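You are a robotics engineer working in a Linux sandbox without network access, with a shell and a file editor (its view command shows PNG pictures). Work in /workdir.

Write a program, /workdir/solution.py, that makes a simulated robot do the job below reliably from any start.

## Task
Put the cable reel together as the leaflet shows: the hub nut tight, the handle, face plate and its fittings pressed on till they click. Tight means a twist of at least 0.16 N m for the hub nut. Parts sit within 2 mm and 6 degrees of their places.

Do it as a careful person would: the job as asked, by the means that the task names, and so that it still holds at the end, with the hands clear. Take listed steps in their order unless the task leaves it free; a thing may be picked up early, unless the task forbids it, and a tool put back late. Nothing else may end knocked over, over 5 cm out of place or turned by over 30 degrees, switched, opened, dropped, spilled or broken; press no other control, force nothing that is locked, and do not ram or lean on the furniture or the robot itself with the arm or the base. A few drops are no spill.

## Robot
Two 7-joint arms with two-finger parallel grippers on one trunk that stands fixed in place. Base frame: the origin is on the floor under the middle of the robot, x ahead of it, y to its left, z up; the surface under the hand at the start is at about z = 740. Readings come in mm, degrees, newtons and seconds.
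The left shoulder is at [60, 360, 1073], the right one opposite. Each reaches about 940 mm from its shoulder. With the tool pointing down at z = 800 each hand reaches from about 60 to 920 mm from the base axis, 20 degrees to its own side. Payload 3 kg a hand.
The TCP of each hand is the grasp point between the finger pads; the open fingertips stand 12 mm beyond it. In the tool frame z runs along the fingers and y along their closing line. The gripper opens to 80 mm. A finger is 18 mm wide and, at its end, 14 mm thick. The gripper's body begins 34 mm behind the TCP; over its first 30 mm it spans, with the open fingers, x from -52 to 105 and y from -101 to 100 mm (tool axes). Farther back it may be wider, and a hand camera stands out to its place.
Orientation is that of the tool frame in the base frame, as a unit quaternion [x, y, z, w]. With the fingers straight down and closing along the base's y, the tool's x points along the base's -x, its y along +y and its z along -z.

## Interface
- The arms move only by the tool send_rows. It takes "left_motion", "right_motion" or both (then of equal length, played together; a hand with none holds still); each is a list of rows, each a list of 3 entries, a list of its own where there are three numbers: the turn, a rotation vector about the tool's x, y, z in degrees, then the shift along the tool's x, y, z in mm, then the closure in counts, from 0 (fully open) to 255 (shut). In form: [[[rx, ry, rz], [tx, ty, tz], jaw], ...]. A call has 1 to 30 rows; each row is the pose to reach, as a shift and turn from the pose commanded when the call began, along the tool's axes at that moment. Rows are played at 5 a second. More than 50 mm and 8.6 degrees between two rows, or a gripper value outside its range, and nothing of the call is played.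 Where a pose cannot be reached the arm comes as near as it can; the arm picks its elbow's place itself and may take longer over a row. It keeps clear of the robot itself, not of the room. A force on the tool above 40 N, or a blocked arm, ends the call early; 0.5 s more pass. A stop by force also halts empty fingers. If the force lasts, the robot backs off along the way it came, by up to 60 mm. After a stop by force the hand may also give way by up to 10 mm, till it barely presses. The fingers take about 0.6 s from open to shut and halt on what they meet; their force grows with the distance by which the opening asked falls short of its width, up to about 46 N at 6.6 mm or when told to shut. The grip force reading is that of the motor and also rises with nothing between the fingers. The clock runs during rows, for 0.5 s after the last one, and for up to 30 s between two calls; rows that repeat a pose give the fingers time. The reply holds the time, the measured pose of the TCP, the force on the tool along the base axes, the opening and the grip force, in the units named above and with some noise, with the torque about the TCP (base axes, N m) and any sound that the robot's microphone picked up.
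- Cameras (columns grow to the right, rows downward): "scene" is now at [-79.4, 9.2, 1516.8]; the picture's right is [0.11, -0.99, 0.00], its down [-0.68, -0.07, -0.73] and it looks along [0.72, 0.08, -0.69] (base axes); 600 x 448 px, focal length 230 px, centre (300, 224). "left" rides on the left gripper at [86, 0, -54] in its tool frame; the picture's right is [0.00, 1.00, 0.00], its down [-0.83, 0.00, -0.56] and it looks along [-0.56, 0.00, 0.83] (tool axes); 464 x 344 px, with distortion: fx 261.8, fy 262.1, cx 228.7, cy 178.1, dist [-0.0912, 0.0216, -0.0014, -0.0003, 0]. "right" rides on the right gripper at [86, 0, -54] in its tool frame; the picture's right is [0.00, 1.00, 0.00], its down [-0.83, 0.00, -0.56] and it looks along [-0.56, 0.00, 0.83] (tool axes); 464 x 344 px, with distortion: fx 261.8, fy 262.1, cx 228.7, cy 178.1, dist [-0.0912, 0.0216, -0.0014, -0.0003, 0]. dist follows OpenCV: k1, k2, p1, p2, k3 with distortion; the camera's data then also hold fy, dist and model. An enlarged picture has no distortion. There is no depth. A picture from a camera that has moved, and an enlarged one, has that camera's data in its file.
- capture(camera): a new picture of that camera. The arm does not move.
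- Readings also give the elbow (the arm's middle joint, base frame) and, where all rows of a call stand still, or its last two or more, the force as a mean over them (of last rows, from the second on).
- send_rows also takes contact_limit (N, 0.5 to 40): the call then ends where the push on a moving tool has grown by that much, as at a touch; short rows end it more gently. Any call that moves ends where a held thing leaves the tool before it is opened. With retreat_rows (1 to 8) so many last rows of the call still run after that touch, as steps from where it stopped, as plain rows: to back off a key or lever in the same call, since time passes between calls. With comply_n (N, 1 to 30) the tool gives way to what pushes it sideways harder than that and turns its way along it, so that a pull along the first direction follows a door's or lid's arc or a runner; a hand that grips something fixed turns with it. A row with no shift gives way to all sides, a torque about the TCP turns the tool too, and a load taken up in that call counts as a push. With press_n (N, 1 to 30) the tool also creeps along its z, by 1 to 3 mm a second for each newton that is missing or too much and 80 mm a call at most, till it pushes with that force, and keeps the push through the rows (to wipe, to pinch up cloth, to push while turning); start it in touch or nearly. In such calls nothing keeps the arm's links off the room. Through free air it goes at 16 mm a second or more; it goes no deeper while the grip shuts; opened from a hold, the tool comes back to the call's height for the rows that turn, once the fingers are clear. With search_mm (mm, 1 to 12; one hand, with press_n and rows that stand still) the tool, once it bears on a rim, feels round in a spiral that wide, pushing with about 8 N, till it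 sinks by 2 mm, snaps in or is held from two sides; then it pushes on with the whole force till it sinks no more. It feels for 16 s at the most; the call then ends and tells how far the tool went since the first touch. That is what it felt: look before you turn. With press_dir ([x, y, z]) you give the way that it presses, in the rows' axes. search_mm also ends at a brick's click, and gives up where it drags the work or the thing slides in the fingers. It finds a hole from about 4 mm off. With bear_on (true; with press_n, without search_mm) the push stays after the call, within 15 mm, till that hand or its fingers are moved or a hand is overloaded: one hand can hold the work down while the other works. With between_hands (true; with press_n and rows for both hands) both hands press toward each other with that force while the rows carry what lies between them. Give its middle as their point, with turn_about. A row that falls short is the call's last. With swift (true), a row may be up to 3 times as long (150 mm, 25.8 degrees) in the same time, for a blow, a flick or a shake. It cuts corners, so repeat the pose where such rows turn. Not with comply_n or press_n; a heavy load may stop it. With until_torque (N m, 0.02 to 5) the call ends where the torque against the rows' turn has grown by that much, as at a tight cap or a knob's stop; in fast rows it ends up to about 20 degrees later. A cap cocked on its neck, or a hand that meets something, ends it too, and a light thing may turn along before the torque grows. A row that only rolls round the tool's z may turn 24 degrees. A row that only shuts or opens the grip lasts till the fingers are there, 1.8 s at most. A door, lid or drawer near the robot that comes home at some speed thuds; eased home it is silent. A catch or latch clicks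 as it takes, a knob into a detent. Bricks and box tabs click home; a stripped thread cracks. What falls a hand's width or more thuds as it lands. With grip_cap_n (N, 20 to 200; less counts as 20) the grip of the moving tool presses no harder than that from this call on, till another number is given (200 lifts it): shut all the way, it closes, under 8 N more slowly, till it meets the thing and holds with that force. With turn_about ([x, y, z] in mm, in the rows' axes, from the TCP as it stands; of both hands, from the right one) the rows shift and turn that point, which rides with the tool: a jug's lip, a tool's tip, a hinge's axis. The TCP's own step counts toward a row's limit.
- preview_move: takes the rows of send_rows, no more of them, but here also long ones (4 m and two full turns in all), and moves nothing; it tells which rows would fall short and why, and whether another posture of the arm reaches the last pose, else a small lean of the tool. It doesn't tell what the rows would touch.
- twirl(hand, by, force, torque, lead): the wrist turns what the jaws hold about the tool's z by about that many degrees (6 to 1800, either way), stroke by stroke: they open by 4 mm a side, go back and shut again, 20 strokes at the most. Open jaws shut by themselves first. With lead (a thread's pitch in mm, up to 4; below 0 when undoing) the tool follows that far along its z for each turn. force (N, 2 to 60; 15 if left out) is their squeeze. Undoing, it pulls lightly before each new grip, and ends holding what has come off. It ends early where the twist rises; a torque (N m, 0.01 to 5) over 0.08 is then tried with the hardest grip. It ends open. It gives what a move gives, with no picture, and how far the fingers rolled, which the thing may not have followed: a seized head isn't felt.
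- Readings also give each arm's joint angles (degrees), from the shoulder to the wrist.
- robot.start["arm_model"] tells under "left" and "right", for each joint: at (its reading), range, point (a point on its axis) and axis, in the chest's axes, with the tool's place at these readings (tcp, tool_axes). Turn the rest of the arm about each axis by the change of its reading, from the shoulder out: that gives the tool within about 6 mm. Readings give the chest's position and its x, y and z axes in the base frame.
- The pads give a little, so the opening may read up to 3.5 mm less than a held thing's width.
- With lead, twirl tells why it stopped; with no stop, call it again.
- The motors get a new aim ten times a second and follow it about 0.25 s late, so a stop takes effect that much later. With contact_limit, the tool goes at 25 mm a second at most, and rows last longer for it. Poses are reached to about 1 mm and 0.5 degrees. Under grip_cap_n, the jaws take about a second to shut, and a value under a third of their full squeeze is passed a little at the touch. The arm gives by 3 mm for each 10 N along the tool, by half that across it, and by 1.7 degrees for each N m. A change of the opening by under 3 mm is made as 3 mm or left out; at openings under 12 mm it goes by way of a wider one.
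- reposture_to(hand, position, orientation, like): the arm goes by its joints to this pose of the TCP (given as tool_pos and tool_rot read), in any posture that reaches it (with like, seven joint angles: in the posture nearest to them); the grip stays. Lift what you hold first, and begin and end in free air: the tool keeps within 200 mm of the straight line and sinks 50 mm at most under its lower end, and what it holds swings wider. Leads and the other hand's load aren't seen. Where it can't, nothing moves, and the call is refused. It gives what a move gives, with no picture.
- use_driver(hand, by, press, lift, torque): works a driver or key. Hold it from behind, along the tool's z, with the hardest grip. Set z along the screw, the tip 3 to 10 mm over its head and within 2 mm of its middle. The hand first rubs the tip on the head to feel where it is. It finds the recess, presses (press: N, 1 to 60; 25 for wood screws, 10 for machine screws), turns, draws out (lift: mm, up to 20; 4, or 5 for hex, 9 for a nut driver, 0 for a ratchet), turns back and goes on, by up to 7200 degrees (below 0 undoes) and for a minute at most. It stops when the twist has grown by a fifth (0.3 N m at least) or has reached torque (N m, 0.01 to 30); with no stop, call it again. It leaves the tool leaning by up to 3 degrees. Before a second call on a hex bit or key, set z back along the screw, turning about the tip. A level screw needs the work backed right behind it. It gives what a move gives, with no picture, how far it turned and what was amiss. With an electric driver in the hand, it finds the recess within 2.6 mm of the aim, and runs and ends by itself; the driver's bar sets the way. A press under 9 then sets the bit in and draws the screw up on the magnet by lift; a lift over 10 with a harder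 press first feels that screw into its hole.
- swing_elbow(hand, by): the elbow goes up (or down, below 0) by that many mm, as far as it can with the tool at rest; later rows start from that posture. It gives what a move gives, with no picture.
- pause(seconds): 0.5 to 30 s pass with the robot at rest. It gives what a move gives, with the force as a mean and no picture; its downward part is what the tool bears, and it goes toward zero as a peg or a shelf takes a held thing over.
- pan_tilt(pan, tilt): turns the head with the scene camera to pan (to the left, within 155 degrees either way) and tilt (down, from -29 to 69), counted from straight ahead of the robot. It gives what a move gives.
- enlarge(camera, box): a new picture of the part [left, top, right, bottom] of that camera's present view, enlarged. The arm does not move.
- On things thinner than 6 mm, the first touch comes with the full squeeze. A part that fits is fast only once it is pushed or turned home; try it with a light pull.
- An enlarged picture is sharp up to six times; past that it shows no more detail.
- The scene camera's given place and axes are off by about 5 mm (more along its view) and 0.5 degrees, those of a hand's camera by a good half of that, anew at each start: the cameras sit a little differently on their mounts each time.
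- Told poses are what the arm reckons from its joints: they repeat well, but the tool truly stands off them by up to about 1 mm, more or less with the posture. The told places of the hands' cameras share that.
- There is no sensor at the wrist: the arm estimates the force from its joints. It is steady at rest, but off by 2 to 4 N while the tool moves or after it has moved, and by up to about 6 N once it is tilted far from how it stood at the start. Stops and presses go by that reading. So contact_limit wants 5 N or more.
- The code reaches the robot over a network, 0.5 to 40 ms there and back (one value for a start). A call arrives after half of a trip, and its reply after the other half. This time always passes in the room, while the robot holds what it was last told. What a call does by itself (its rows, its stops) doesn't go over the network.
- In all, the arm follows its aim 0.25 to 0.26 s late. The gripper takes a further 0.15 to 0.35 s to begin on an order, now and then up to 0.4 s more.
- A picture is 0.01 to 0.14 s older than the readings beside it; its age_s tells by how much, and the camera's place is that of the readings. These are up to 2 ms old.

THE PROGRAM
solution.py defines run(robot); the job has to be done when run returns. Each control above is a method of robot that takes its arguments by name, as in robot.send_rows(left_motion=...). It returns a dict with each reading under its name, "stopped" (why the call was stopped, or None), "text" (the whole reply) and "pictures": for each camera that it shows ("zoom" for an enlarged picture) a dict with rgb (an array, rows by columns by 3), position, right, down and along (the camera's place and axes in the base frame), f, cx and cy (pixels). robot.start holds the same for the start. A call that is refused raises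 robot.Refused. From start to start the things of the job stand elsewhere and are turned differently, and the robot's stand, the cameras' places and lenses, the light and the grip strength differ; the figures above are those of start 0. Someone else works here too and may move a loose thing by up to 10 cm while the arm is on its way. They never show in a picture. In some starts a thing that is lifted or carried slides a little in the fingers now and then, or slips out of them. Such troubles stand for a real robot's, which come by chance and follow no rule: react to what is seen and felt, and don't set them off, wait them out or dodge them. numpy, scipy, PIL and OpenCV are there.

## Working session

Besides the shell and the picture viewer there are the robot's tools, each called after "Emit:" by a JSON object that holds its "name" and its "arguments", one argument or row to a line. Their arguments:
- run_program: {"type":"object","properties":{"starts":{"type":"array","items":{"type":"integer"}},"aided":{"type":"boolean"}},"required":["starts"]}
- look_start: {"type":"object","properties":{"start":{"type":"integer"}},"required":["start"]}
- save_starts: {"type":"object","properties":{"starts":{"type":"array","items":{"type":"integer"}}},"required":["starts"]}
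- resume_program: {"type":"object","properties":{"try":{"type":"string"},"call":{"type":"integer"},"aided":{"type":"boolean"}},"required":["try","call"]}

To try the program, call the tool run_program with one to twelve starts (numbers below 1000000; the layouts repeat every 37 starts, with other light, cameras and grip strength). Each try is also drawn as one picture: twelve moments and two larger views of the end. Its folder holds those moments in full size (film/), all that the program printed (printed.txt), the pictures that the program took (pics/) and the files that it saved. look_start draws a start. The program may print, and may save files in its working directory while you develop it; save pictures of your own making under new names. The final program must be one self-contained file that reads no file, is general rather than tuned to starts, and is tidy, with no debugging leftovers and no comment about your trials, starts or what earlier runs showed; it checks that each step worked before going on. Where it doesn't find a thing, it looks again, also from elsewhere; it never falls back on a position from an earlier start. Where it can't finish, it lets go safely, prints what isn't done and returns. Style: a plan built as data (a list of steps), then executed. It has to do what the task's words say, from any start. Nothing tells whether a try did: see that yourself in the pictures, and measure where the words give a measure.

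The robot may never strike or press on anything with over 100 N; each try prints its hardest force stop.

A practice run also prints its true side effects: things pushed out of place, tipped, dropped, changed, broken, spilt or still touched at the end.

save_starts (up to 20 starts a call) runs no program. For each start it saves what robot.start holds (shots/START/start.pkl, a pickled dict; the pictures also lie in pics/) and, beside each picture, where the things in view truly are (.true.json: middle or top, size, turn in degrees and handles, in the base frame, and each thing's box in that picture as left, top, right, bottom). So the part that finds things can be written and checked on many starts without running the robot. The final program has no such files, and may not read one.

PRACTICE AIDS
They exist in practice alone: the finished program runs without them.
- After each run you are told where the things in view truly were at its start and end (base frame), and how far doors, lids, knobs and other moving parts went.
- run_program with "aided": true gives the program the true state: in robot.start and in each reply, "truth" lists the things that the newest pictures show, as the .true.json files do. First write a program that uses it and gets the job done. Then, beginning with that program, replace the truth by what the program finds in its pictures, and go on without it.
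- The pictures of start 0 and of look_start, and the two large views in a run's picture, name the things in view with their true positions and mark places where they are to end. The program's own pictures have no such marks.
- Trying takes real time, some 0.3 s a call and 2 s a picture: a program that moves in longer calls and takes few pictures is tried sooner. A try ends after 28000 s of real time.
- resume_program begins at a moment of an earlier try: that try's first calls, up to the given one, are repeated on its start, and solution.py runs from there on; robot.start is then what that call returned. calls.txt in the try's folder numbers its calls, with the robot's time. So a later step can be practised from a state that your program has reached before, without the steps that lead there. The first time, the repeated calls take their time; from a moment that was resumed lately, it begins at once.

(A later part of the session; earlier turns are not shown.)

```bash
cd /workdir && cat src/m_plan.py && cat src/l_skills.py
```

```text
# ---------------------------------------------------------------- the plan

PLATE_SEAT = shift(z=47.5)
TRIES = 8       # of one step


@dataclass
class Step:
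    title: str
    skill: object       # a method of Fitter
    arguments: tuple = ()
    is_needed: bool = True      # or only a help for later steps


def make_plan():
    """The leaflet's steps, in its order."""
    nut = Fitting(HUB_NUT, REEL_SHELL, shift(z=34), entry=11.5, drop=6.5)
    inside = [Fitting(CARRYING_HANDLE, REEL_SHELL, shift(0, -122.4, 16.8), entry=14.5, clip=Clip((0, 15.4, 17), 76, in_hand=False)),
              Fitting(LEAD_GUIDE, REEL_SHELL, shift(90, 0, 9), entry=44),
              Fitting(NYLON_WASHER, REEL_SHELL, shift(z=8.5), entry=37, drop=7),
              Fitting(WINDING_DRUM, REEL_SHELL, shift(z=16.8), entry=29),
              Fitting(NYLON_WASHER, REEL_SHELL, shift(z=25.4), entry=20),
              nut]
    outside = [Fitting(FACE_PLATE, REEL_SHELL, PLATE_SEAT, entry=6, clip=Clip((0, 0, 24.6), 46)),
               Fitting(SOCKET_MODULE, FACE_PLATE, shift(z=9.4), entry=16, clip=Clip((0, 0, 24.3), 28, in_hand=False)),
               Fitting(RESET_CAP, FACE_PLATE, shift(*CAP_PIN, 17.5), entry=7, clip=Clip((0, 0, 11), 0)),
               Fitting(PILOT_LENS, FACE_PLATE, shift(*LENS_PIN, 17.5), entry=7, clip=Clip((0, 0, 11), 0)),
               *(Fitting(WINDING_PEG, FACE_PLATE, shift(*pin, 17), entry=9, snug=7.3, clip=Clip((0, 0, 24), 0)) for pin in PEG_PINS)]

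    def fit_all(fittings):
        return [Step("bring the shell within reach", Fitter.make_room, (fittings,), is_needed=False),
                *(Step(f"fit the {fitting.kind.name}", Fitter.fit_part, (fitting,)) for fitting in fittings)]

    return [Step("find the parts", Fitter.survey),
            Step("secure parts that lie at the table's edge", Fitter.secure, is_needed=False),
            *fit_all(inside),
            Step("tighten the hub nut", Fitter.tighten, (nut,)),
            *fit_all(outside),
            Step("turn the face plate's label toward the handle", Fitter.align_plate),
            Step("make sure that all clips hold", Fitter.press_home)]


def carry_out(step, fitter, setbacks):
    """Do one step, recovering from setbacks; returns whether the work can go on."""
    for _ in range(TRIES):
        try:
            if fitter.is_upset:
                fitter.recover()
            step.skill(fitter, *step.arguments)
            return True
        except setbacks as setback:
            fitter.is_upset = True
            print(f"{step.title}: {setback}")
    return not step.is_needed


def run(robot):
    fitter, plan, setbacks = Fitter(robot), make_plan(), (Setback, robot.Refused, ValueError)
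    while plan and carry_out(plan[0], fitter, setbacks):
        plan.pop(0)
    for _ in range(TRIES):
        try:
            fitter.withdraw()
            break
        except setbacks as setback:
            print(f"take the hands away: {setback}")
    print("Not done: " + "; ".join(step.title for step in plan) if plan else "The cable reel is put together.")


# ---------------------------------------------------------------- the work itself

THREAD_PITCH = 1.25
TIGHT = 0.4         # N m to which the nut is drawn, well over what is asked
HOVER = 60          # from where a hand looks at what it is about to take


@dataclass
class Clip:
    """How a part is pressed on till it clicks."""
    point: tuple                # of the part, for the fingertips to press on
    gap: float                  # between the fingertips
    in_hand: bool = True        # whether it is first pressed as it is held


@dataclass(eq=False)
class Fitting:
    """A part's place on the reel, and how it gets there."""
    kind: Kind
    host: Kind
    seat: np.ndarray            # in the host's frame
    entry: float                # height over the seat at which it first meets the host
    drop: float = 0.0           # height over the seat at which it is let go
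    snug: float = 3.0           # height over that under which it may stick, though it has found its way
    clip: Clip = None
    part: Part = None

    @property
    def in_shell(self):
        return self.seat if self.host is REEL_SHELL else PLATE_SEAT @ self.seat

    def holds(self, pose):
        """Whether a part at that pose in the host's frame is in this place."""
        middle = self.kind.solid.middle
        x, y, z = place(pose, middle) - place(self.seat, middle)
        return np.hypot(x, y) < 2.5 and -2.5 < z < self.drop + self.snug and tilt_of(self.kind.tidied(pose)) < 7


class Fitter:
    def __init__(self, robot):
        self.link, self.bench = Link(robot), Bench()
        self.mover = Mover(self.link, self.bench)
        self.planner, self.eyes = self.mover.planner, Eyes(self.link, self.bench, self.mover)
        self.clipped = []       # the fittings so far that click
        self.is_upset = False   # whether a setback has yet to be recovered from

    # ------------------------------------------------------------ finding

    def survey(self):
        self.eyes.survey()

    def host(self, kind):
        if not any(part.kind is kind for part in self.bench.parts):
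            self.eyes.find(kind)
        return self.bench.the(kind)

    def go_to_see(self, part, side=0, hand=None):
        """Bring a camera to one of two good views of a part; returns its hand."""
        distance, top = 130 + 1.2 * part.kind.solid.radius, place(part.pose, (*part.kind.solid.middle[:2], part.kind.solid.high[2]))
        _, hand, *tools = self.planner.viewpoints(part, top, distance, hand or self.mover.active)
        self.mover.travel(hand, tools[side], gap=60)
        return hand

    def look_from_above(self, part, hand=None, slack=(3, 3, 0.3, 0.1, 0.1, 3), reach=4):
        """Go and look at a part on the bench; returns whether it is there."""
        return self.eyes.look(self.go_to_see(part, hand=hand), part, slack, reach)

    def sight_reel(self, hand=None):
        """Make sure where the reel stands, finding it anew if it has been moved."""
        shell = self.host(REEL_SHELL)
        top = next((part for part in self.bench.joined_to(shell) if part.kind is FACE_PLATE), shell)
        if not self.look_from_above(top, hand):
            self.eyes.find_reel(shell)
            if not self.look_from_above(top, hand):
                raise Setback("the reel isn't to be seen")

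    # ------------------------------------------------------------ carrying

    def fetch(self, fitting):
        """Get the part for a fitting into a hand, well held; returns it with its seat, turned to suit that hand."""
        kind, host = fitting.kind, self.host(fitting.host)
        for _ in range(16):
            if self.mover.active.upper_arm_twist > 70:
                self.mover.park(self.mover.active)
            if not self.bench.loose(kind) or (kind in self.bench.last_seen and kind in self.bench.missing()):
                self.eyes.find(kind)
            goal, parts = shift(z=fitting.drop) @ host.pose @ fitting.seat, self.bench.loose(kind)
            on_reel = [part for part in parts if norm((part.middle - host.middle)[:2]) < 100]
            hop, part = min(((self.planner.route(part, goal, self.mover.active), part) for part in on_reel or parts),
                            key=lambda pair: min(pair[0].price, 99) - 3 * pair[1].is_sure)
            if not part.is_sure:
                self.eyes.inspect(part)
            elif fitting.holds(inverse(host.pose) @ part.pose):
                return part, fitting.seat
            elif not np.isfinite(hop.price):
                self.clear_way(fitting, part)
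            elif self.take(part, hop):
                if hop.is_last:
                    return part, fitting.seat @ inverse(goal) @ hop.end
                self.put_down(part, hop.end)
        raise Setback(f"the {kind.name} can't be got into a good hold")

    def clear_way(self, fitting, part):
        """Move what keeps a part from being taken to its place: a loose neighbour, or else the reel."""
        neighbour = self.planner.hindrance(part)
        if neighbour is None:
            self.make_room([fitting])
            part.is_sure = False
            raise Setback(f"there is no way to take the {part.kind.name} to its place")
        self.set_aside(neighbour)

    def set_aside(self, part):
        """Move a loose part to a free place on the board."""
        if self.eyes.make_sure(part):
            hop = self.planner.aside(part)
            if np.isfinite(hop.price) and self.take(part, hop):
                self.put_down(part, hop.end)

    def secure(self):
        """Bring onto the board what lies between it and the table's front edge, and might roll off."""
        def at_risk():
            return [part for part in self.bench.parts
                    if part.kind.is_plug and place(inverse(self.bench.board), part.middle)[0] < 3 - BOARD_HALF[0]]

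        for _ in range(3):
            for part in at_risk():
                self.set_aside(part)

    def approach(self, part, hop):
        """Bring the open fingers around a part, after a look at it; returns whether it still lay as it seemed to."""
        hand, mover, axis = hop.hand, self.mover, part.pose[:3, 2]
        grasp = inverse(part.pose) @ hop.start @ hop.grasp
        hover = part.pose @ grasp @ shift(z=-HOVER - 0.5 * part.kind.solid.radius)
        hover[2, 3] = max(hover[2, 3], self.planner.clearance(hand, hover, hover, 60) + 20)
        mover.travel(hand, hover, gap=max(opening_for(hop.width), 40))
        lies_flat = part.kind.stance_of(part.pose)[1] < 0.5
        if not self.eyes.look(hand, part, (3, 3, 0.3, 0.1, 0.1, 4) if lies_flat else (1.5, 1.5, 0.7, 1.5, 1.5, 2), 3.5):
            part.is_sure = False
            return False
        if axis @ part.pose[:3, 2] < 0:
            return False
        if part.kind.is_round:
            part.seen_at(moved_to(swung(hop.start[:3, 2] * np.sign(hop.start[:3, 2] @ part.pose[:3, 2]), part.pose[:3, 2])
                                  @ hop.start @ hop.grasp @ inverse(grasp), part.pose[:3, 3]))
        tool = part.pose @ grasp
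        mover.travel(hand, shift(z=22) @ tool, gap=opening_for(hop.width))
        if hand.creep(tool, 7) and hand.pose[2, 3] > tool[2, 3] + 1.5:
            part.is_sure = False
            raise Setback(f"the fingers met something over the {part.kind.name}")
        hand.settle(tool, tolerance=0.5, tries=2)
        return True

    def take(self, part, hop):
        hand = hop.hand
        if part.kind is FACE_PLATE and hop.is_last:
            self.sight_reel(hand)       # the plate, once held, hides it
        grasp = inverse(part.pose) @ hop.start @ hop.grasp
        if not self.approach(part, hop):
            return False
        self.mover.grip(hand, part, hop.width)
        part.placing = part.pose @ grasp @ inverse(hop.grasp)
        part.hand_over(holder=hand)
        part.placing[1, 3] = inverse(hop.grasp)[1, 3]
        self.mover.lift(hand, 15, 60)
        return True

    def put_down(self, part, pose):
        """Set the held part on the board at about that pose."""
        hand, kind = part.holder, part.kind
        self.mover.travel(hand, shift(z=20) @ pose @ inverse(part.placing))
        tool = pose @ inverse(part.placing)
        self.eyes.look_in_hand(hand, part)
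        lowest = place(tool @ part.placing, kind.solid.creases[:, :3])[:, 2].min()
        hand.creep(shift(z=BOARD_TOP + 0.2 - lowest) @ tool, 6)
        self.mover.check_load(hand)
        self.mover.release(hand, part)
        part.placing = self.bench.settled(kind, part.pose, 25)
        part.is_sure = kind.stance_of(part.pose)[1] < 0.5
        self.mover.lift(hand, 25)

    def clear_hands(self):
        """After a setback: put down what is held, and come away."""
        for hand in self.mover.hands:
            part, hand.aim = self.bench.held_by(hand), hand.pose
            if part:
                self.mover.lift(hand, 25, 50)
                self.put_down(part, self.planner.way_out(hand, part))
                part.is_sure = False
            elif hand.pose[2, 3] < SAFE_HEIGHT:
                if hand.reading("grip_force") > 5 and hand.gap > 2:
                    hand.open_to(min(hand.gap + 9, 80))
                hand.move(shift(z=SAFE_HEIGHT - hand.aim[2, 3]) @ hand.aim, speed=80)

    def recover(self):
        self.withdraw()
        if self.bench.parts:
            self.sight_reel()
        self.is_upset = False

    def withdraw(self):
        self.clear_hands()
        for hand in self.mover.hands:
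            self.mover.park(hand)

    def make_room(self, fittings):
        """Slide the reel to where the coming fittings can be reached with ease, if it doesn't stand so."""
        self.sight_reel()
        shell, work = self.bench.the(REEL_SHELL), []
        for fitting in fittings:
            free = [part for part in self.bench.loose(fitting.kind) if all(part is not other for other, _ in work)]
            work += [(part, shift(z=fitting.drop) @ fitting.in_shell) for part in free[:1] if fitting.part is None]
        choice = self.planner.better_place(shell, work)
        if choice:
            member, hop = choice
            if not self.approach(member, hop):
                raise Setback("the reel isn't where it was")
            hand, start = hop.hand, shell.pose
            self.mover.grip(hand, member, hop.width)
            hold, end = inverse(start) @ shift(z=0.3) @ hand.aim, hop.end @ inverse(member.pose) @ start
            count = int(max(norm((end - start)[:3, 3]) / 10, norm(turn_between(start, end)) / 5)) + 2
            stopped = hand.play([slid(start, end, share) @ hold for share in np.linspace(0, 1, count)])
            shell.seen_at(moved_to(levelled(hand.pose @ inverse(hold)), (*(hand.pose @ inverse(hold))[:2, 3], start[2, 3])))
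            hand.open_to(opening_for(hop.width) + 2)
            self.mover.lift(hand, 35)
            self.sight_reel(hand)
            if stopped:
                raise Setback(f"the reel didn't slide freely ({stopped})")

    # ------------------------------------------------------------ fitting

    def fit_part(self, fitting):
        """Put a part in its place and, if it is one that clicks, press it home."""
        if fitting.clip and fitting not in self.clipped:
            self.clipped.append(fitting)
        if fitting.part is None:
            part, seat = self.fetch(fitting)
            if part.holder:
                self.insert(fitting, part, seat)
            part.host, part.placing, fitting.part = self.bench.the(fitting.host), seat, part
            if part.kind is HUB_NUT:
                part.placing = shift(z=fitting.drop + 1) @ seat
        self.confirm(fitting)
        self.press_home()

    def insert(self, fitting, part, seat):
        """Lower the held part into its place, feeling for the way if it stops short, and let it go."""
        hand, mover, host = part.holder, self.mover, self.bench.the(fitting.host)

        def tool_at(height):
            return shift(z=height) @ host.pose @ seat @ inverse(part.placing)

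        def rise():
            return part.pose[2, 3] - (host.pose @ seat)[2, 3]

        def is_in():
            return rise() < fitting.drop + fitting.snug or (fitting.clip and self.all_clicked())

        for twist in (0, 0, 1.5, -3):
            self.aim_at(part, host, tool_at(fitting.entry + (70 if part.kind is WINDING_DRUM else 25)))
            if not np.isfinite(tool_prices(hand, self.bench.relief(), tool_at(fitting.drop + 1)[None], np.array([hand.gap]))[0]):
                raise Setback(f"the {part.kind.name} sits badly in the fingers")
            seat = seat @ rot_z(twist)
            if hand.creep(tool_at(fitting.entry + 3), 8) and rise() > fitting.entry + 5:
                raise Setback(f"something is in the way of the {part.kind.name}")
            hand.settle(tool_at(fitting.entry + 3), part.placing[:3, 3], tries=3)
            end = fitting.drop or -2
            hand.creep(tool_at(end), 6)
            for feel in ({"comply_n": 1}, {"search_mm": 3}):
                if not is_in():
                    hand.push(10, rows=4, **feel)
                    hand.ease()
                if not is_in():
                    hand.creep(shift(z=end - rise()) @ hand.aim, 6)
            mover.check_load(hand)
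            if is_in() or rise() < fitting.entry - 10:
                break
            mover.lift(hand, fitting.entry + 6 - rise(), 40)
        else:
            raise Setback(f"the {part.kind.name} doesn't go into its place")
        if fitting.clip and fitting.clip.in_hand:
            self.bear_down(hand)
            hand.ease()
        mover.release(hand, part, host)
        mover.lift(hand, 30)

    def aim_at(self, part, host, tool):
        """From over the seat, see where the host is and how the part sits in the fingers."""
        hand = part.holder
        self.mover.travel(hand, tool)
        if not self.eyes.look_in_hand(hand, part):
            self.mover.check_load(hand)
            raise Setback(f"the {part.kind.name} can't be made out in the fingers")
        if part.kind is not FACE_PLATE and not self.eyes.look(hand, host, (1.5, 1.5, 0.3, 0.1, 0.1, 0.6)):
            raise Setback("the reel isn't where it was")

    def all_clicked(self):
        return self.link.clicks >= len(self.clipped)

    def bear_down(self, hand):
        """Press down, harder and harder, until there is a click."""
        for force in (18, 30):
            if not self.all_clicked():
                hand.push(force, comply_n=1.5)

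    def press_home(self):
        """Press on the clipped parts, the newest first, as long as a click is missing."""
        for fitting in reversed(self.clipped):
            if not self.all_clicked():
                self.poke(fitting)
        if not self.all_clicked():
            raise Setback(f"the {self.clipped[-1].kind.name} doesn't click")

    def poke(self, fitting):
        """Press on a placed part with the fingertips."""
        part, clip = fitting.part, fitting.clip
        yaws = range(0, 360, 15) if clip.gap == 0 else (90, 270) if part.kind is CARRYING_HANDLE else range(0, 360, 90)
        tools = [part.pose @ tool_pose(np.add(clip.point, 3 * UP), yaw, lean) @ shift(z=-FINGERTIP) for yaw in yaws for lean in (0, -8, 8)]
        price, hand, tool = self.planner.best_tool(tools, clip.gap, [part], self.mover.active)
        if not np.isfinite(price):
            raise Setback(f"the {part.kind.name} is out of reach for pressing")
        self.mover.travel(hand, shift(z=fitting.snug + 6) @ tool, gap=clip.gap)
        hand.creep(shift(z=-8) @ tool, 6)
        for depth in (8, 14, 22):
            self.bear_down(hand)
            if not self.all_clicked():
                hand.play([shift(z=-depth) @ hand.aim] * 3)
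        hand.ease()
        self.mover.go(hand, shift(z=30) @ tool, 60)

    def confirm(self, fitting):
        """See that a part sits in its place, from where the hand is, else from afresh; returns its height over the seat."""
        part, hand = fitting.part, self.mover.active
        self.mover.travel(hand, shift(z=25 + 0.6 * part.kind.solid.radius) @ hand.aim, gap=max(hand.gap, 40))
        for attempt in range(3):
            if attempt:
                self.sight_reel()
                hand = self.go_to_see(part, attempt - 1)
            view = self.eyes.view(hand, place(part.pose, part.kind.solid.creases[:, :3]), 8, part)
            result = self.eyes.refit(part, view, (0.7, 0.7, 3, 1.5, 1.5, 1.5), fitting.snug)
            if result.score > SEEN and fitting.holds(inverse(part.host.pose) @ result.pose):
                return result.pose[2, 3] - (part.host.pose @ fitting.seat)[2, 3]
        part.hand_over()
        part.placing, part.is_sure, fitting.part = result.pose if result.score > SEEN else part.pose, False, None
        raise Setback(f"the {part.kind.name} doesn't sit in its place")

    # ------------------------------------------------------------ the nut and the plate's bearing

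    def tighten(self, fitting):
        """Run the nut down, then draw it tight while pressing the reel onto the board."""
        if fitting.part is None:
            self.fit_part(fitting)
        nut, shell, hold = fitting.part, fitting.part.host, fitting.seat @ shift(z=11.5 + PAD_CENTRE)
        tools = [shell.pose @ hold @ tool_pose((0, 0, 0), yaw) for yaw in range(0, 360, 10)]
        hand = self.planner.best_tool(tools, 42, [nut], self.mover.active)[1]
        tool = min(tools, key=lambda pose: abs(hand.posture(pose[None])[3][0] + 45 - 85 * hand.sign))
        self.mover.travel(hand, shift(z=HOVER) @ tool, gap=42)
        if not self.eyes.look(hand, shell, (1.5, 1.5, 0.3, 0.1, 0.1, 0.6)):
            raise Setback("the reel isn't where it was")
        tool = moved_to(tool, (shell.pose @ hold)[:3, 3])
        for _ in range(10):
            self.mover.go(hand, shift(z=THREAD_PITCH) @ tool, 50)
            hand.settle(shift(z=THREAD_PITCH) @ tool, tolerance=0.4, tries=2)
            stopped = self.link.call("twirl", hand=hand.side, by=360, force=20, lead=THREAD_PITCH, torque=0.12)["stopped"]
            hand.aim = hand.pose
            if stopped:
                nut.placing = fitting.seat
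                break
        self.mover.go(hand, tool, 40)
        twist = self.draw_tight(hand, nut) if stopped else 0.0
        self.mover.lift(hand, 30)
        if self.confirm(fitting) > 4 or twist < TIGHT:
            raise Setback("the hub nut doesn't come tight")

    def draw_tight(self, hand, nut):
        """Turn the nut by small steps while bearing on it; returns the twist reached."""
        self.mover.grip(hand, nut, 31.2)
        slack, twist = hand.twist(), 0.0
        for _ in range(25):
            hand.play([hand.aim @ rot_z(2 if twist > 0.1 else 4)] * 3, press_n=15)
            twist = hand.twist() - slack
            if twist >= TIGHT:
                break
        hand.push(4)
        hand.open_to(42)
        return twist

    def align_plate(self):
        """The plate turns with the drum: if it has been turned, nudge a peg till its label is toward the handle again."""
        plate, handle = self.bench.the(FACE_PLATE), self.bench.the(CARRYING_HANDLE)
        pegs = [part for part in self.bench.parts if part.kind is WINDING_PEG]
        for _ in range(5):
            self.sight_reel()
            seen = plate.pose
            if not self.look_from_above(handle, slack=(6, 6, 0.5, 0.2, 0.2, 4), reach=8):
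                raise Setback("the handle isn't to be seen")
            bearing = np.clip(wrap(heading(place(inverse(seen), handle.middle)) + 90), -25, 25)
            plate.seen_at(seen)
            if abs(bearing) < 2.5:
                return
            tools = [tool_pose(peg.middle + 8 * UP, heading(peg.middle - plate.middle) + yaw, lean)
                     for peg in pegs for yaw in (0, 180) for lean in (-15, 0, 15)]
            _, hand, tool = self.planner.best_tool(tools, 20, pegs, self.mover.active)
            self.mover.travel(hand, shift(z=22) @ tool, gap=20)
            if not hand.creep(tool, 7):
                hand.creep(seen @ rot_z(bearing + 2.3 * np.sign(bearing)) @ inverse(seen) @ tool, 15)
                plate.seen_at(seen @ rot_z(bearing))
            self.mover.lift(hand, 30)
        raise Setback("the face plate's label doesn't point to the handle")
```

```bash
cd /workdir && cat src/i_planner.py src/j_mover.py
```

```text
# ---------------------------------------------------------------- choosing hands, grasps and ways

RELAY_PRICE = 6.0       # of putting a part down to take it anew
REEL_RIM = np.array([94 * compass(angle) for angle in range(0, 360, 10)])
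REEL_BOW = np.vstack([slab(-53, 53, -147, -147, 0, 0, 12)] + [slab(s * 53, s * 53, -135, -90, 0, 0, 12) for s in SIDES])
REEL_FEET = np.array([(0, 0, 0), (-45, -105, 0), (45, -105, 0)])


def arm_prices(hand, tools):
    """How awkward each tool pose is; infinite where it can't be taken."""
    prices = np.full(len(tools), np.inf)
    live = np.flatnonzero((tools[:, 2, 2] < -0.45) & (abs(tools[:, 2, 1]) < 0.25))
    prices[live] = hand.strain(tools[live]) + (np.degrees(np.arccos(-tools[live, 2, 2].clip(-1))) / 40) ** 2
    return prices


def tool_prices(hand, relief, tools, gaps):
    """How awkward and how crowded each tool pose is."""
    prices = arm_prices(hand, tools)
    for gap in np.unique(gaps):
        for points, limits in ((finger_points(gap), ((1.5, -0.3, np.inf), (3, -0.3, 2.5), (6, -0.3, 0.7))),
                               (BODY_POINTS, ((6, -1.5, np.inf), (9, -5, 1.5)))):
            live = np.flatnonzero(np.isfinite(prices) & (gaps == gap))
            world = spread(tools[live], points)
            for margin, depth, price in limits:
                prices[live[relief.intrusion(world, margin) > depth]] += price
    return prices


def grasp_prices(hand, relief, kind, poses, wanted=slice(None)):
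    """For each of the kind's grasps its price at the best of some equivalent poses of the part, and that pose."""
    grasps, widths, _ = kind.grasps
    prices = np.full((len(poses), len(grasps)), np.inf)
    tools = (poses[:, None] @ grasps[wanted]).reshape(-1, 4, 4)
    gaps = np.tile(opening_for(widths[wanted]), len(poses))
    prices[:, wanted] = tool_prices(hand, relief, tools, gaps).reshape(len(poses), -1)
    return prices.min(0), poses[prices.argmin(0)]


def cheapest(prices, count):
    order = np.argsort(prices)[:count]
    return order[np.isfinite(prices[order])]


@dataclass
class Hop:
    """One carry of a part by one hand."""
    price: float
    hand: Hand = None
    grasp: np.ndarray = None    # the tool in the part's frame
    width: float = 0.0
    start: np.ndarray = None    # poses of the part
    end: np.ndarray = None
    is_last: bool = True


def price_of(hop):
    return hop.price


class Planner:
    def __init__(self, bench, hands):
        self.bench, self.hands = bench, hands

    def route(self, part, goal, favourite=None):
        """The first hop of the best way to bring a part to its goal: straight there, or to a place to take it anew."""
        kind, relief, symmetries = part.kind, self.bench.relief(part), np.array(part.kind.symmetries)
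        grasps, widths, holds = kind.grasps
        takes, starts, gives, ends = {}, {}, {}, {}
        for hand in self.hands:
            takes[hand], starts[hand] = grasp_prices(hand, relief, kind, kind.tidied(part.pose) @ symmetries)
            gives[hand], ends[hand] = grasp_prices(hand, relief, kind, goal @ symmetries)
            takes[hand] += 1.5 * (hand is not favourite)
            gives[hand] += kind.fitting_prices

        def hop(hand, prices, poses, is_last):
            k = np.argmin(takes[hand] + prices)
            return Hop(takes[hand][k] + prices[k], hand, grasps[k], widths[k], starts[hand][k], poses[k], is_last)

        best = min((hop(hand, gives[hand], ends[hand], True) for hand in self.hands), key=price_of)
        easiest_take, easiest_give = (min(prices.min() for prices in table.values()) for table in (takes, gives))
        if best.price < RELAY_PRICE + easiest_take + 1 or not np.isfinite(easiest_take + easiest_give):
            return best
        for rest in self.rests(part, goal, relief, takes, gives):
            onward = min(np.min(grasp_prices(hand, relief, kind, rest @ symmetries, cheapest(gives[hand], 60))[0] + gives[hand])
                         for hand in self.hands)
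            onward = RELAY_PRICE + min(onward, 30 + tilt_of(kind.tidied(rest)) / 6)
            for hand, slope in itertools.product(self.hands, (0, -10, 10) if kind.is_round else (0,)):
                tipped = shift(*kind.solid.middle) @ rot_y(slope) @ shift(*-kind.solid.middle)
                extra = holds + onward + 0.1 * abs(slope)
                prices, poses = grasp_prices(hand, relief, kind, shift(z=0.5 + 0.13 * abs(slope)) @ rest @ symmetries @ tipped,
                                             np.flatnonzero(takes[hand] + extra < best.price))
                best = min(best, hop(hand, prices + extra, poses, False), key=price_of)
        return best

    def aside(self, part):
        """A hop that takes a part to a free place on the board."""
        for spot in self.spots_near(part, self.hands):
            hop = self.route(part, shift(z=0.5) @ part.kind.at_rest(levelled(part.kind.tidied(part.pose)), spot))
            if np.isfinite(hop.price):
                return hop
        return Hop(np.inf)

    def hindrance(self, part):
        """A loose neighbour that hems a part in and can be taken away, if there is one."""
        bench, poses = self.bench, part.kind.tidied(part.pose) @ np.array(part.kind.symmetries)

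        def distance(other):
            return norm(other.middle - part.middle) - other.kind.solid.radius

        def price_without(*others):
            relief = bench.relief(part, *others)
            return min(grasp_prices(hand, relief, part.kind, poses)[0].min() for hand in self.hands)

        near = [other for other in bench.others(part) if other.root.kind is not REEL_SHELL and distance(other) < 110]
        near.sort(key=lambda other: min(price_without(other), 50) + distance(other) / 50)
        if price_without(*near) < price_without() - 10:
            return next((other for other in near if np.isfinite(self.aside(other).price)), None)
        return None

    def spots_near(self, part, hands):
        def pricing(spots):
            return np.linalg.norm(spots - part.middle, axis=1) / 100 + np.min([reach_price(hand, spots) for hand in hands], 0)

        return self.spots(part, self.bench.relief(), pricing, 6)

    def spots(self, part, relief, pricing, most):
        """The best few places on the board with room to put a part down."""
        solid = part.kind.solid
        spots = place(self.bench.board, lattice(*(np.arange(-half, half, 10) for half in BOARD_HALF), [0]))
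        size = np.linalg.norm((solid.creases[:, :3] - solid.middle)[:, :2 if solid.radius > 40 else 3], axis=1).max()
        room, inside = relief.room(spots) - size, -self.bench.overhang(spots).max(1) - min(size, 40)
        prices = np.minimum(pricing(spots), 50) + np.exp(2 - room / 25) + np.exp(1 - inside / 15)
        return spots[peaks(np.where((room > 8) & (inside > 10), 100 - prices, 0), spots, 70, most)]

    def rests(self, part, goal, relief, takes, gives):
        """Poses at which a part could be put down on its way."""
        def pricing(spots):
            way = np.linalg.norm(spots - part.middle, axis=1) + np.linalg.norm(spots - goal[:3, 3], axis=1)
            return way / 300 + sum(np.min([prices[hand].min() + reach_price(hand, spots, 660) for hand in self.hands], 0)
                                   for prices in (takes, gives))

        for spot, (stance, period) in itertools.product(self.spots(part, relief, pricing, 4), part.kind.stances[:2]):
            for yaw in range(0, 360, 360 if part.kind.is_round and not period else 30):
                yield part.kind.at_rest(rot_z(yaw) @ stance, spot)

    def way_out(self, hand, part):
        """A pose at which the hand can put down the part that it holds."""
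        kind, relief, spots = part.kind, self.bench.relief(), self.spots_near(part, [hand])
        up = kind.stance_of(part.pose)[0]
        turns = [rot_z(yaw) @ turn for yaw in range(0, 360, 15) for turn in (swung(up, UP), part.pose)]
        poses = np.array([kind.at_rest(turn, spot) for spot in spots for turn in turns]).reshape(-1, 4, 4)
        tools = shift(z=1.5) @ poses @ inverse(part.placing)
        prices = tool_prices(hand, relief, tools, np.full(len(tools), opening_for(hand.gap)))
        prices += [kind.stance_of(pose)[1] / 3 + norm(turn_between(part.pose, pose)) / 180 for pose in poses]
        if not np.isfinite(prices).any():
            raise Setback(f"there is no place to put the {kind.name} down")
        return poses[prices.argmin()]

    def clearance(self, hand, start, end, gap):
        """The least height of the tool at which it and its load pass over all things between two poses."""
        points, load = np.vstack([finger_points(gap), BODY_POINTS]), self.bench.held_by(hand)
        if load:
            points = np.vstack([points, place(load.placing, load.kind.solid.skin[:900])])
        path = np.array([moved_to(pose, pose[:3, 3] * (1, 1, 0)) for pose in [start] + hand.line(start, end, 50)])
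        return self.bench.relief().intrusion(spread(path, points), 9).max()

    def best_tool(self, tools, gap, without=(), favourite=None):
        """The price, hand and pose of the easiest among some tool poses."""
        relief, tools = self.bench.relief(*without), np.array(tools)
        prices = np.array([tool_prices(hand, relief, tools, np.full(len(tools), gap)) + 1.5 * (hand is not favourite)
                           for hand in self.hands])
        side, k = np.unravel_index(prices.argmin(), prices.shape)
        return prices[side, k], self.hands[side], tools[k]

    def viewpoints(self, part, point, distance, favourite):
        """A hand, and two tool poses from which it sees a point of a part from different sides, and an end of it."""
        turns = np.array([tool_pose((0, 0, 0), yaw, lean) for yaw in range(0, 360, 20) for lean in (-15, 0, 15, 30)])
        tools = turns @ shift(*-place(CAMERA_MOUNT, (0, 0, distance)))
        tools[:, :3, 3] += point
        relief, sights = self.bench.relief(part), turns[:, :3, :3] @ CAMERA_MOUNT[:3, 2]
        hidden = relief.intrusion(point - sights[:, None] * np.arange(18, distance, 4)[:, None], 6) > 0
        sidelong = abs(sights @ part.pose[:3, 2]) < 0.45
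        alike, options = sights @ sights.T > np.cos(np.radians(35)), []
        for hand in self.hands:
            prices = tool_prices(hand, relief, shift(z=-12) @ tools, np.full(len(tools), 60)) + 8 * hidden
            pairs = (np.add.outer(prices, prices) + 12 * alike + 6 * np.outer(sidelong, sidelong)
                     + 0.5 * (4 - np.einsum("aij,bij->ab", turns, turns)))
            first, second = np.unravel_index(pairs.argmin(), pairs.shape)
            options.append((pairs.min() + 2 * (hand is not favourite), hand, tools[first], tools[second]))
        return min(options, key=lambda option: option[0])

    def better_place(self, shell, work):
        """The member and hop by which to slide the reel to where some work is easier, or None if it should stay.

        work: loose parts, each with its seat in the shell's frame.
        """
        bench, members = self.bench, self.bench.joined_to(shell)
        relief, here = bench.relief(*members), shell.pose
        offsets, yaws = lattice(np.arange(-240, 241, 20), np.arange(-240, 241, 20), [0]), np.arange(-180, 180, 15)
        poses = np.tile([rot_z(yaw) @ moved_to(here, 0) for yaw in yaws], (len(offsets), 1, 1))
        poses[:, :3, 3] = here[:3, 3] + np.repeat(offsets, len(yaws), 0)
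        effort = np.add.outer(np.linalg.norm(offsets, axis=1) / 150, abs(yaws) / 120).ravel()
        is_free = relief.room(spread(poses, np.vstack([REEL_RIM, REEL_BOW, REEL_BOW * (1, 1.12, 1)]))).min(1) > 8
        is_borne = (bench.overhang(spread(poses, REEL_FEET)).max(2) < (-55, -5, -5)).all(1)
        prices = np.where(effort == 0, 8.0 * ~is_free + 8.0 * ~is_borne, np.where(is_free & is_borne, 4 + effort, np.inf))
        poses, effort, prices = (column[np.isfinite(prices)] for column in (poses, effort, prices))
        prices += np.min([reach_price(hand, poses[:, :3, 3]) for hand in self.hands], 0)
        prices += sum(self.work_prices(part, poses @ seat) for part, seat in work)
        for part, _ in work:
            prices += (np.maximum(185 - np.linalg.norm(poses[:, :2, 3] - part.middle[:2], axis=1), 0) / 30) ** 2
        body = np.vstack([REEL_RIM, REEL_BOW if len(members) > 1 else REEL_BOW[REEL_BOW[:, 1] > -115]])
        for k in cheapest(prices, 1500):
            if effort[k] == 0:
                return None
            room = relief.room(spread(np.array([slid(here, poses[k], share) for share in np.linspace(0, 1, 20)]), body))
            if room.min() >= min(7, room[0].min()):
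                member, hop = self.slide(members, poses[k] @ inverse(here), relief)
                if hop.price < 14:
                    return member, hop
        return None

    def work_prices(self, part, goals):
        """A rough price of bringing a part to each of many goals."""
        kind, relief, symmetries = part.kind, self.bench.relief(part), np.array(part.kind.symmetries)
        grasps = kind.grasps[0]
        prices = RELAY_PRICE + kind.solid.radius / 6 + np.min([reach_price(hand, goals[:, :3, 3]) for hand in self.hands], 0)
        for hand in self.hands:
            takes = grasp_prices(hand, relief, kind, kind.tidied(part.pose) @ symmetries)[0] + kind.fitting_prices
            order = cheapest(takes, 60)
            for k in order[np.sort(np.unique(grasps[order, :3, :3].round(1), axis=0, return_index=True)[1])[:6]]:
                for symmetry in symmetries[:len(ALL_ROUND):6 if kind.is_round else 1]:
                    live = takes[k] < prices
                    prices[live] = np.minimum(prices[live], takes[k] + arm_prices(hand, goals[live] @ (symmetry @ grasps[k])))
        return prices

    def slide(self, members, motion, relief):
        """The part by which the reel is best given a motion, and the hop for it."""
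        options = []
        for member, hand in itertools.product(members, self.hands):
            if member.kind in (REEL_SHELL, CARRYING_HANDLE):
                grasps, widths, holds = member.kind.grasps
                start, end = member.pose, motion @ member.pose
                prices = holds + grasp_prices(hand, relief, member.kind, end[None], np.flatnonzero(holds < 0.5))[0]
                if np.isfinite(prices).any():
                    prices += grasp_prices(hand, self.bench.relief(member), member.kind, start[None], cheapest(prices, 200))[0]
                    rolls = [hand.sign * hand.posture(pose @ grasps)[3] for pose in (start, end)]
                    prices[abs(rolls[1] - rolls[0] - heading(motion[:3, 0])) > 90] = np.inf
                k = prices.argmin()
                options.append((member, Hop(prices[k], hand, grasps[k], widths[k], start, end)))
        return min(options, key=lambda option: option[1].price)


def reach_price(hand, points, easy=690):
    """A rough price of working at the points, from their distance alone."""
    return (np.maximum(np.linalg.norm((points - hand.shoulder)[..., :2], axis=-1) - easy, 0) / 30) ** 2


def slid(start, end, share):
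    """A pose on the way between two poses that differ by a level shift and turn."""
    turn = heading((end @ inverse(start))[:3, 0])
    return moved_to(rot_z(share * turn) @ start, start[:3, 3] + share * (end[:3, 3] - start[:3, 3]))


# ---------------------------------------------------------------- moving about the bench

PARKING = np.array([400.0, 480.0, 1050.0])      # of the left hand; the right one's lies opposite
SAFE_HEIGHT = BOARD_TOP + 110                   # of an empty hand, over any part wherever it has been put


class Mover:
    """Takes the hands about, one at a time, and notices when a load is lost."""

    def __init__(self, link, bench):
        self.bench, self.hands = bench, [Hand(link, side) for side in ("left", "right")]
        self.planner, self.active, self.widths = Planner(bench, self.hands), None, {}

    def park(self, hand):
        spot = tool_pose(PARKING * (1, hand.sign, 1), -40 * hand.sign)
        if norm(hand.pose[:3, 3] - spot[:3, 3]) > 10:
            hand.move(shift(z=max(BOARD_TOP + 170 - hand.aim[2, 3], 0)) @ hand.aim, spot)
        hand.straighten(spot)

    def use(self, hand):
        if self.active not in (None, hand):
            self.park(self.active)
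        self.active = hand

    def travel(self, hand, target, gap=None):
        """Go to a pose over whatever lies between, opening or closing the empty fingers on the way."""
        self.use(hand)
        start, is_far = hand.aim, norm((target - hand.aim)[:2, 3]) > 70
        level = self.planner.clearance(hand, start, target, gap or hand.gap) + 8
        if is_far and not self.bench.held_by(hand):
            level = max(level, SAFE_HEIGHT)
        rise, descent = (shift(z=max(level - pose[2, 3], 0)) @ pose for pose in (start, target))
        if rise[2, 3] > start[2, 3] + 0.5:
            self.go(hand, rise, 150)
        if gap is not None:
            hand.set_jaw(gap)
        self.go(hand, descent, 220 if is_far else 140)
        if descent[2, 3] > target[2, 3] + 0.5:
            self.go(hand, target, 100)

    def go(self, hand, pose, speed):
        """Go straight through free air, and make sure of getting there with the load."""
        for _ in range(2):
            stopped = hand.move(pose, speed=speed)
            self.check_load(hand)
            if stopped:
                raise Setback(f"the {hand.side} hand was stopped: {stopped}")
            if norm((hand.pose - pose)[:3, 3]) < 4 and norm(turn_between(hand.pose, pose)) < 3:
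                return
            if norm(hand.force) > 12:
                break
        raise Setback(f"the {hand.side} hand falls short of its aim")

    def lift(self, hand, height, speed=80):
        self.go(hand, shift(z=height) @ hand.aim, speed)

    def grip(self, hand, part, width):
        """Shut the fingers on a part; they centre it between them."""
        hand.open_to(0)
        found = self.widths[hand] = hand.gap
        if not max(width - 4.5, 0.5 * width) < found < width + 2.5:
            hand.open_to(max(opening_for(width), min(found + 6, 80)))
            part.is_sure = False
            raise Setback(f"the fingers shut at {found:.1f} mm on the {part.kind.name}, not at {width:.1f} mm")

    def release(self, hand, part, host=None):
        hand.open_to(opening_for(self.widths[hand] + 1))
        part.hand_over(host=host)

    def check_load(self, hand):
        part = self.bench.held_by(hand)
        if part and hand.gap < 0.55 * self.widths[hand]:
            part.hand_over()
            self.bench.lose(part)
            raise Setback(f"the {part.kind.name} slipped out of the fingers")
```

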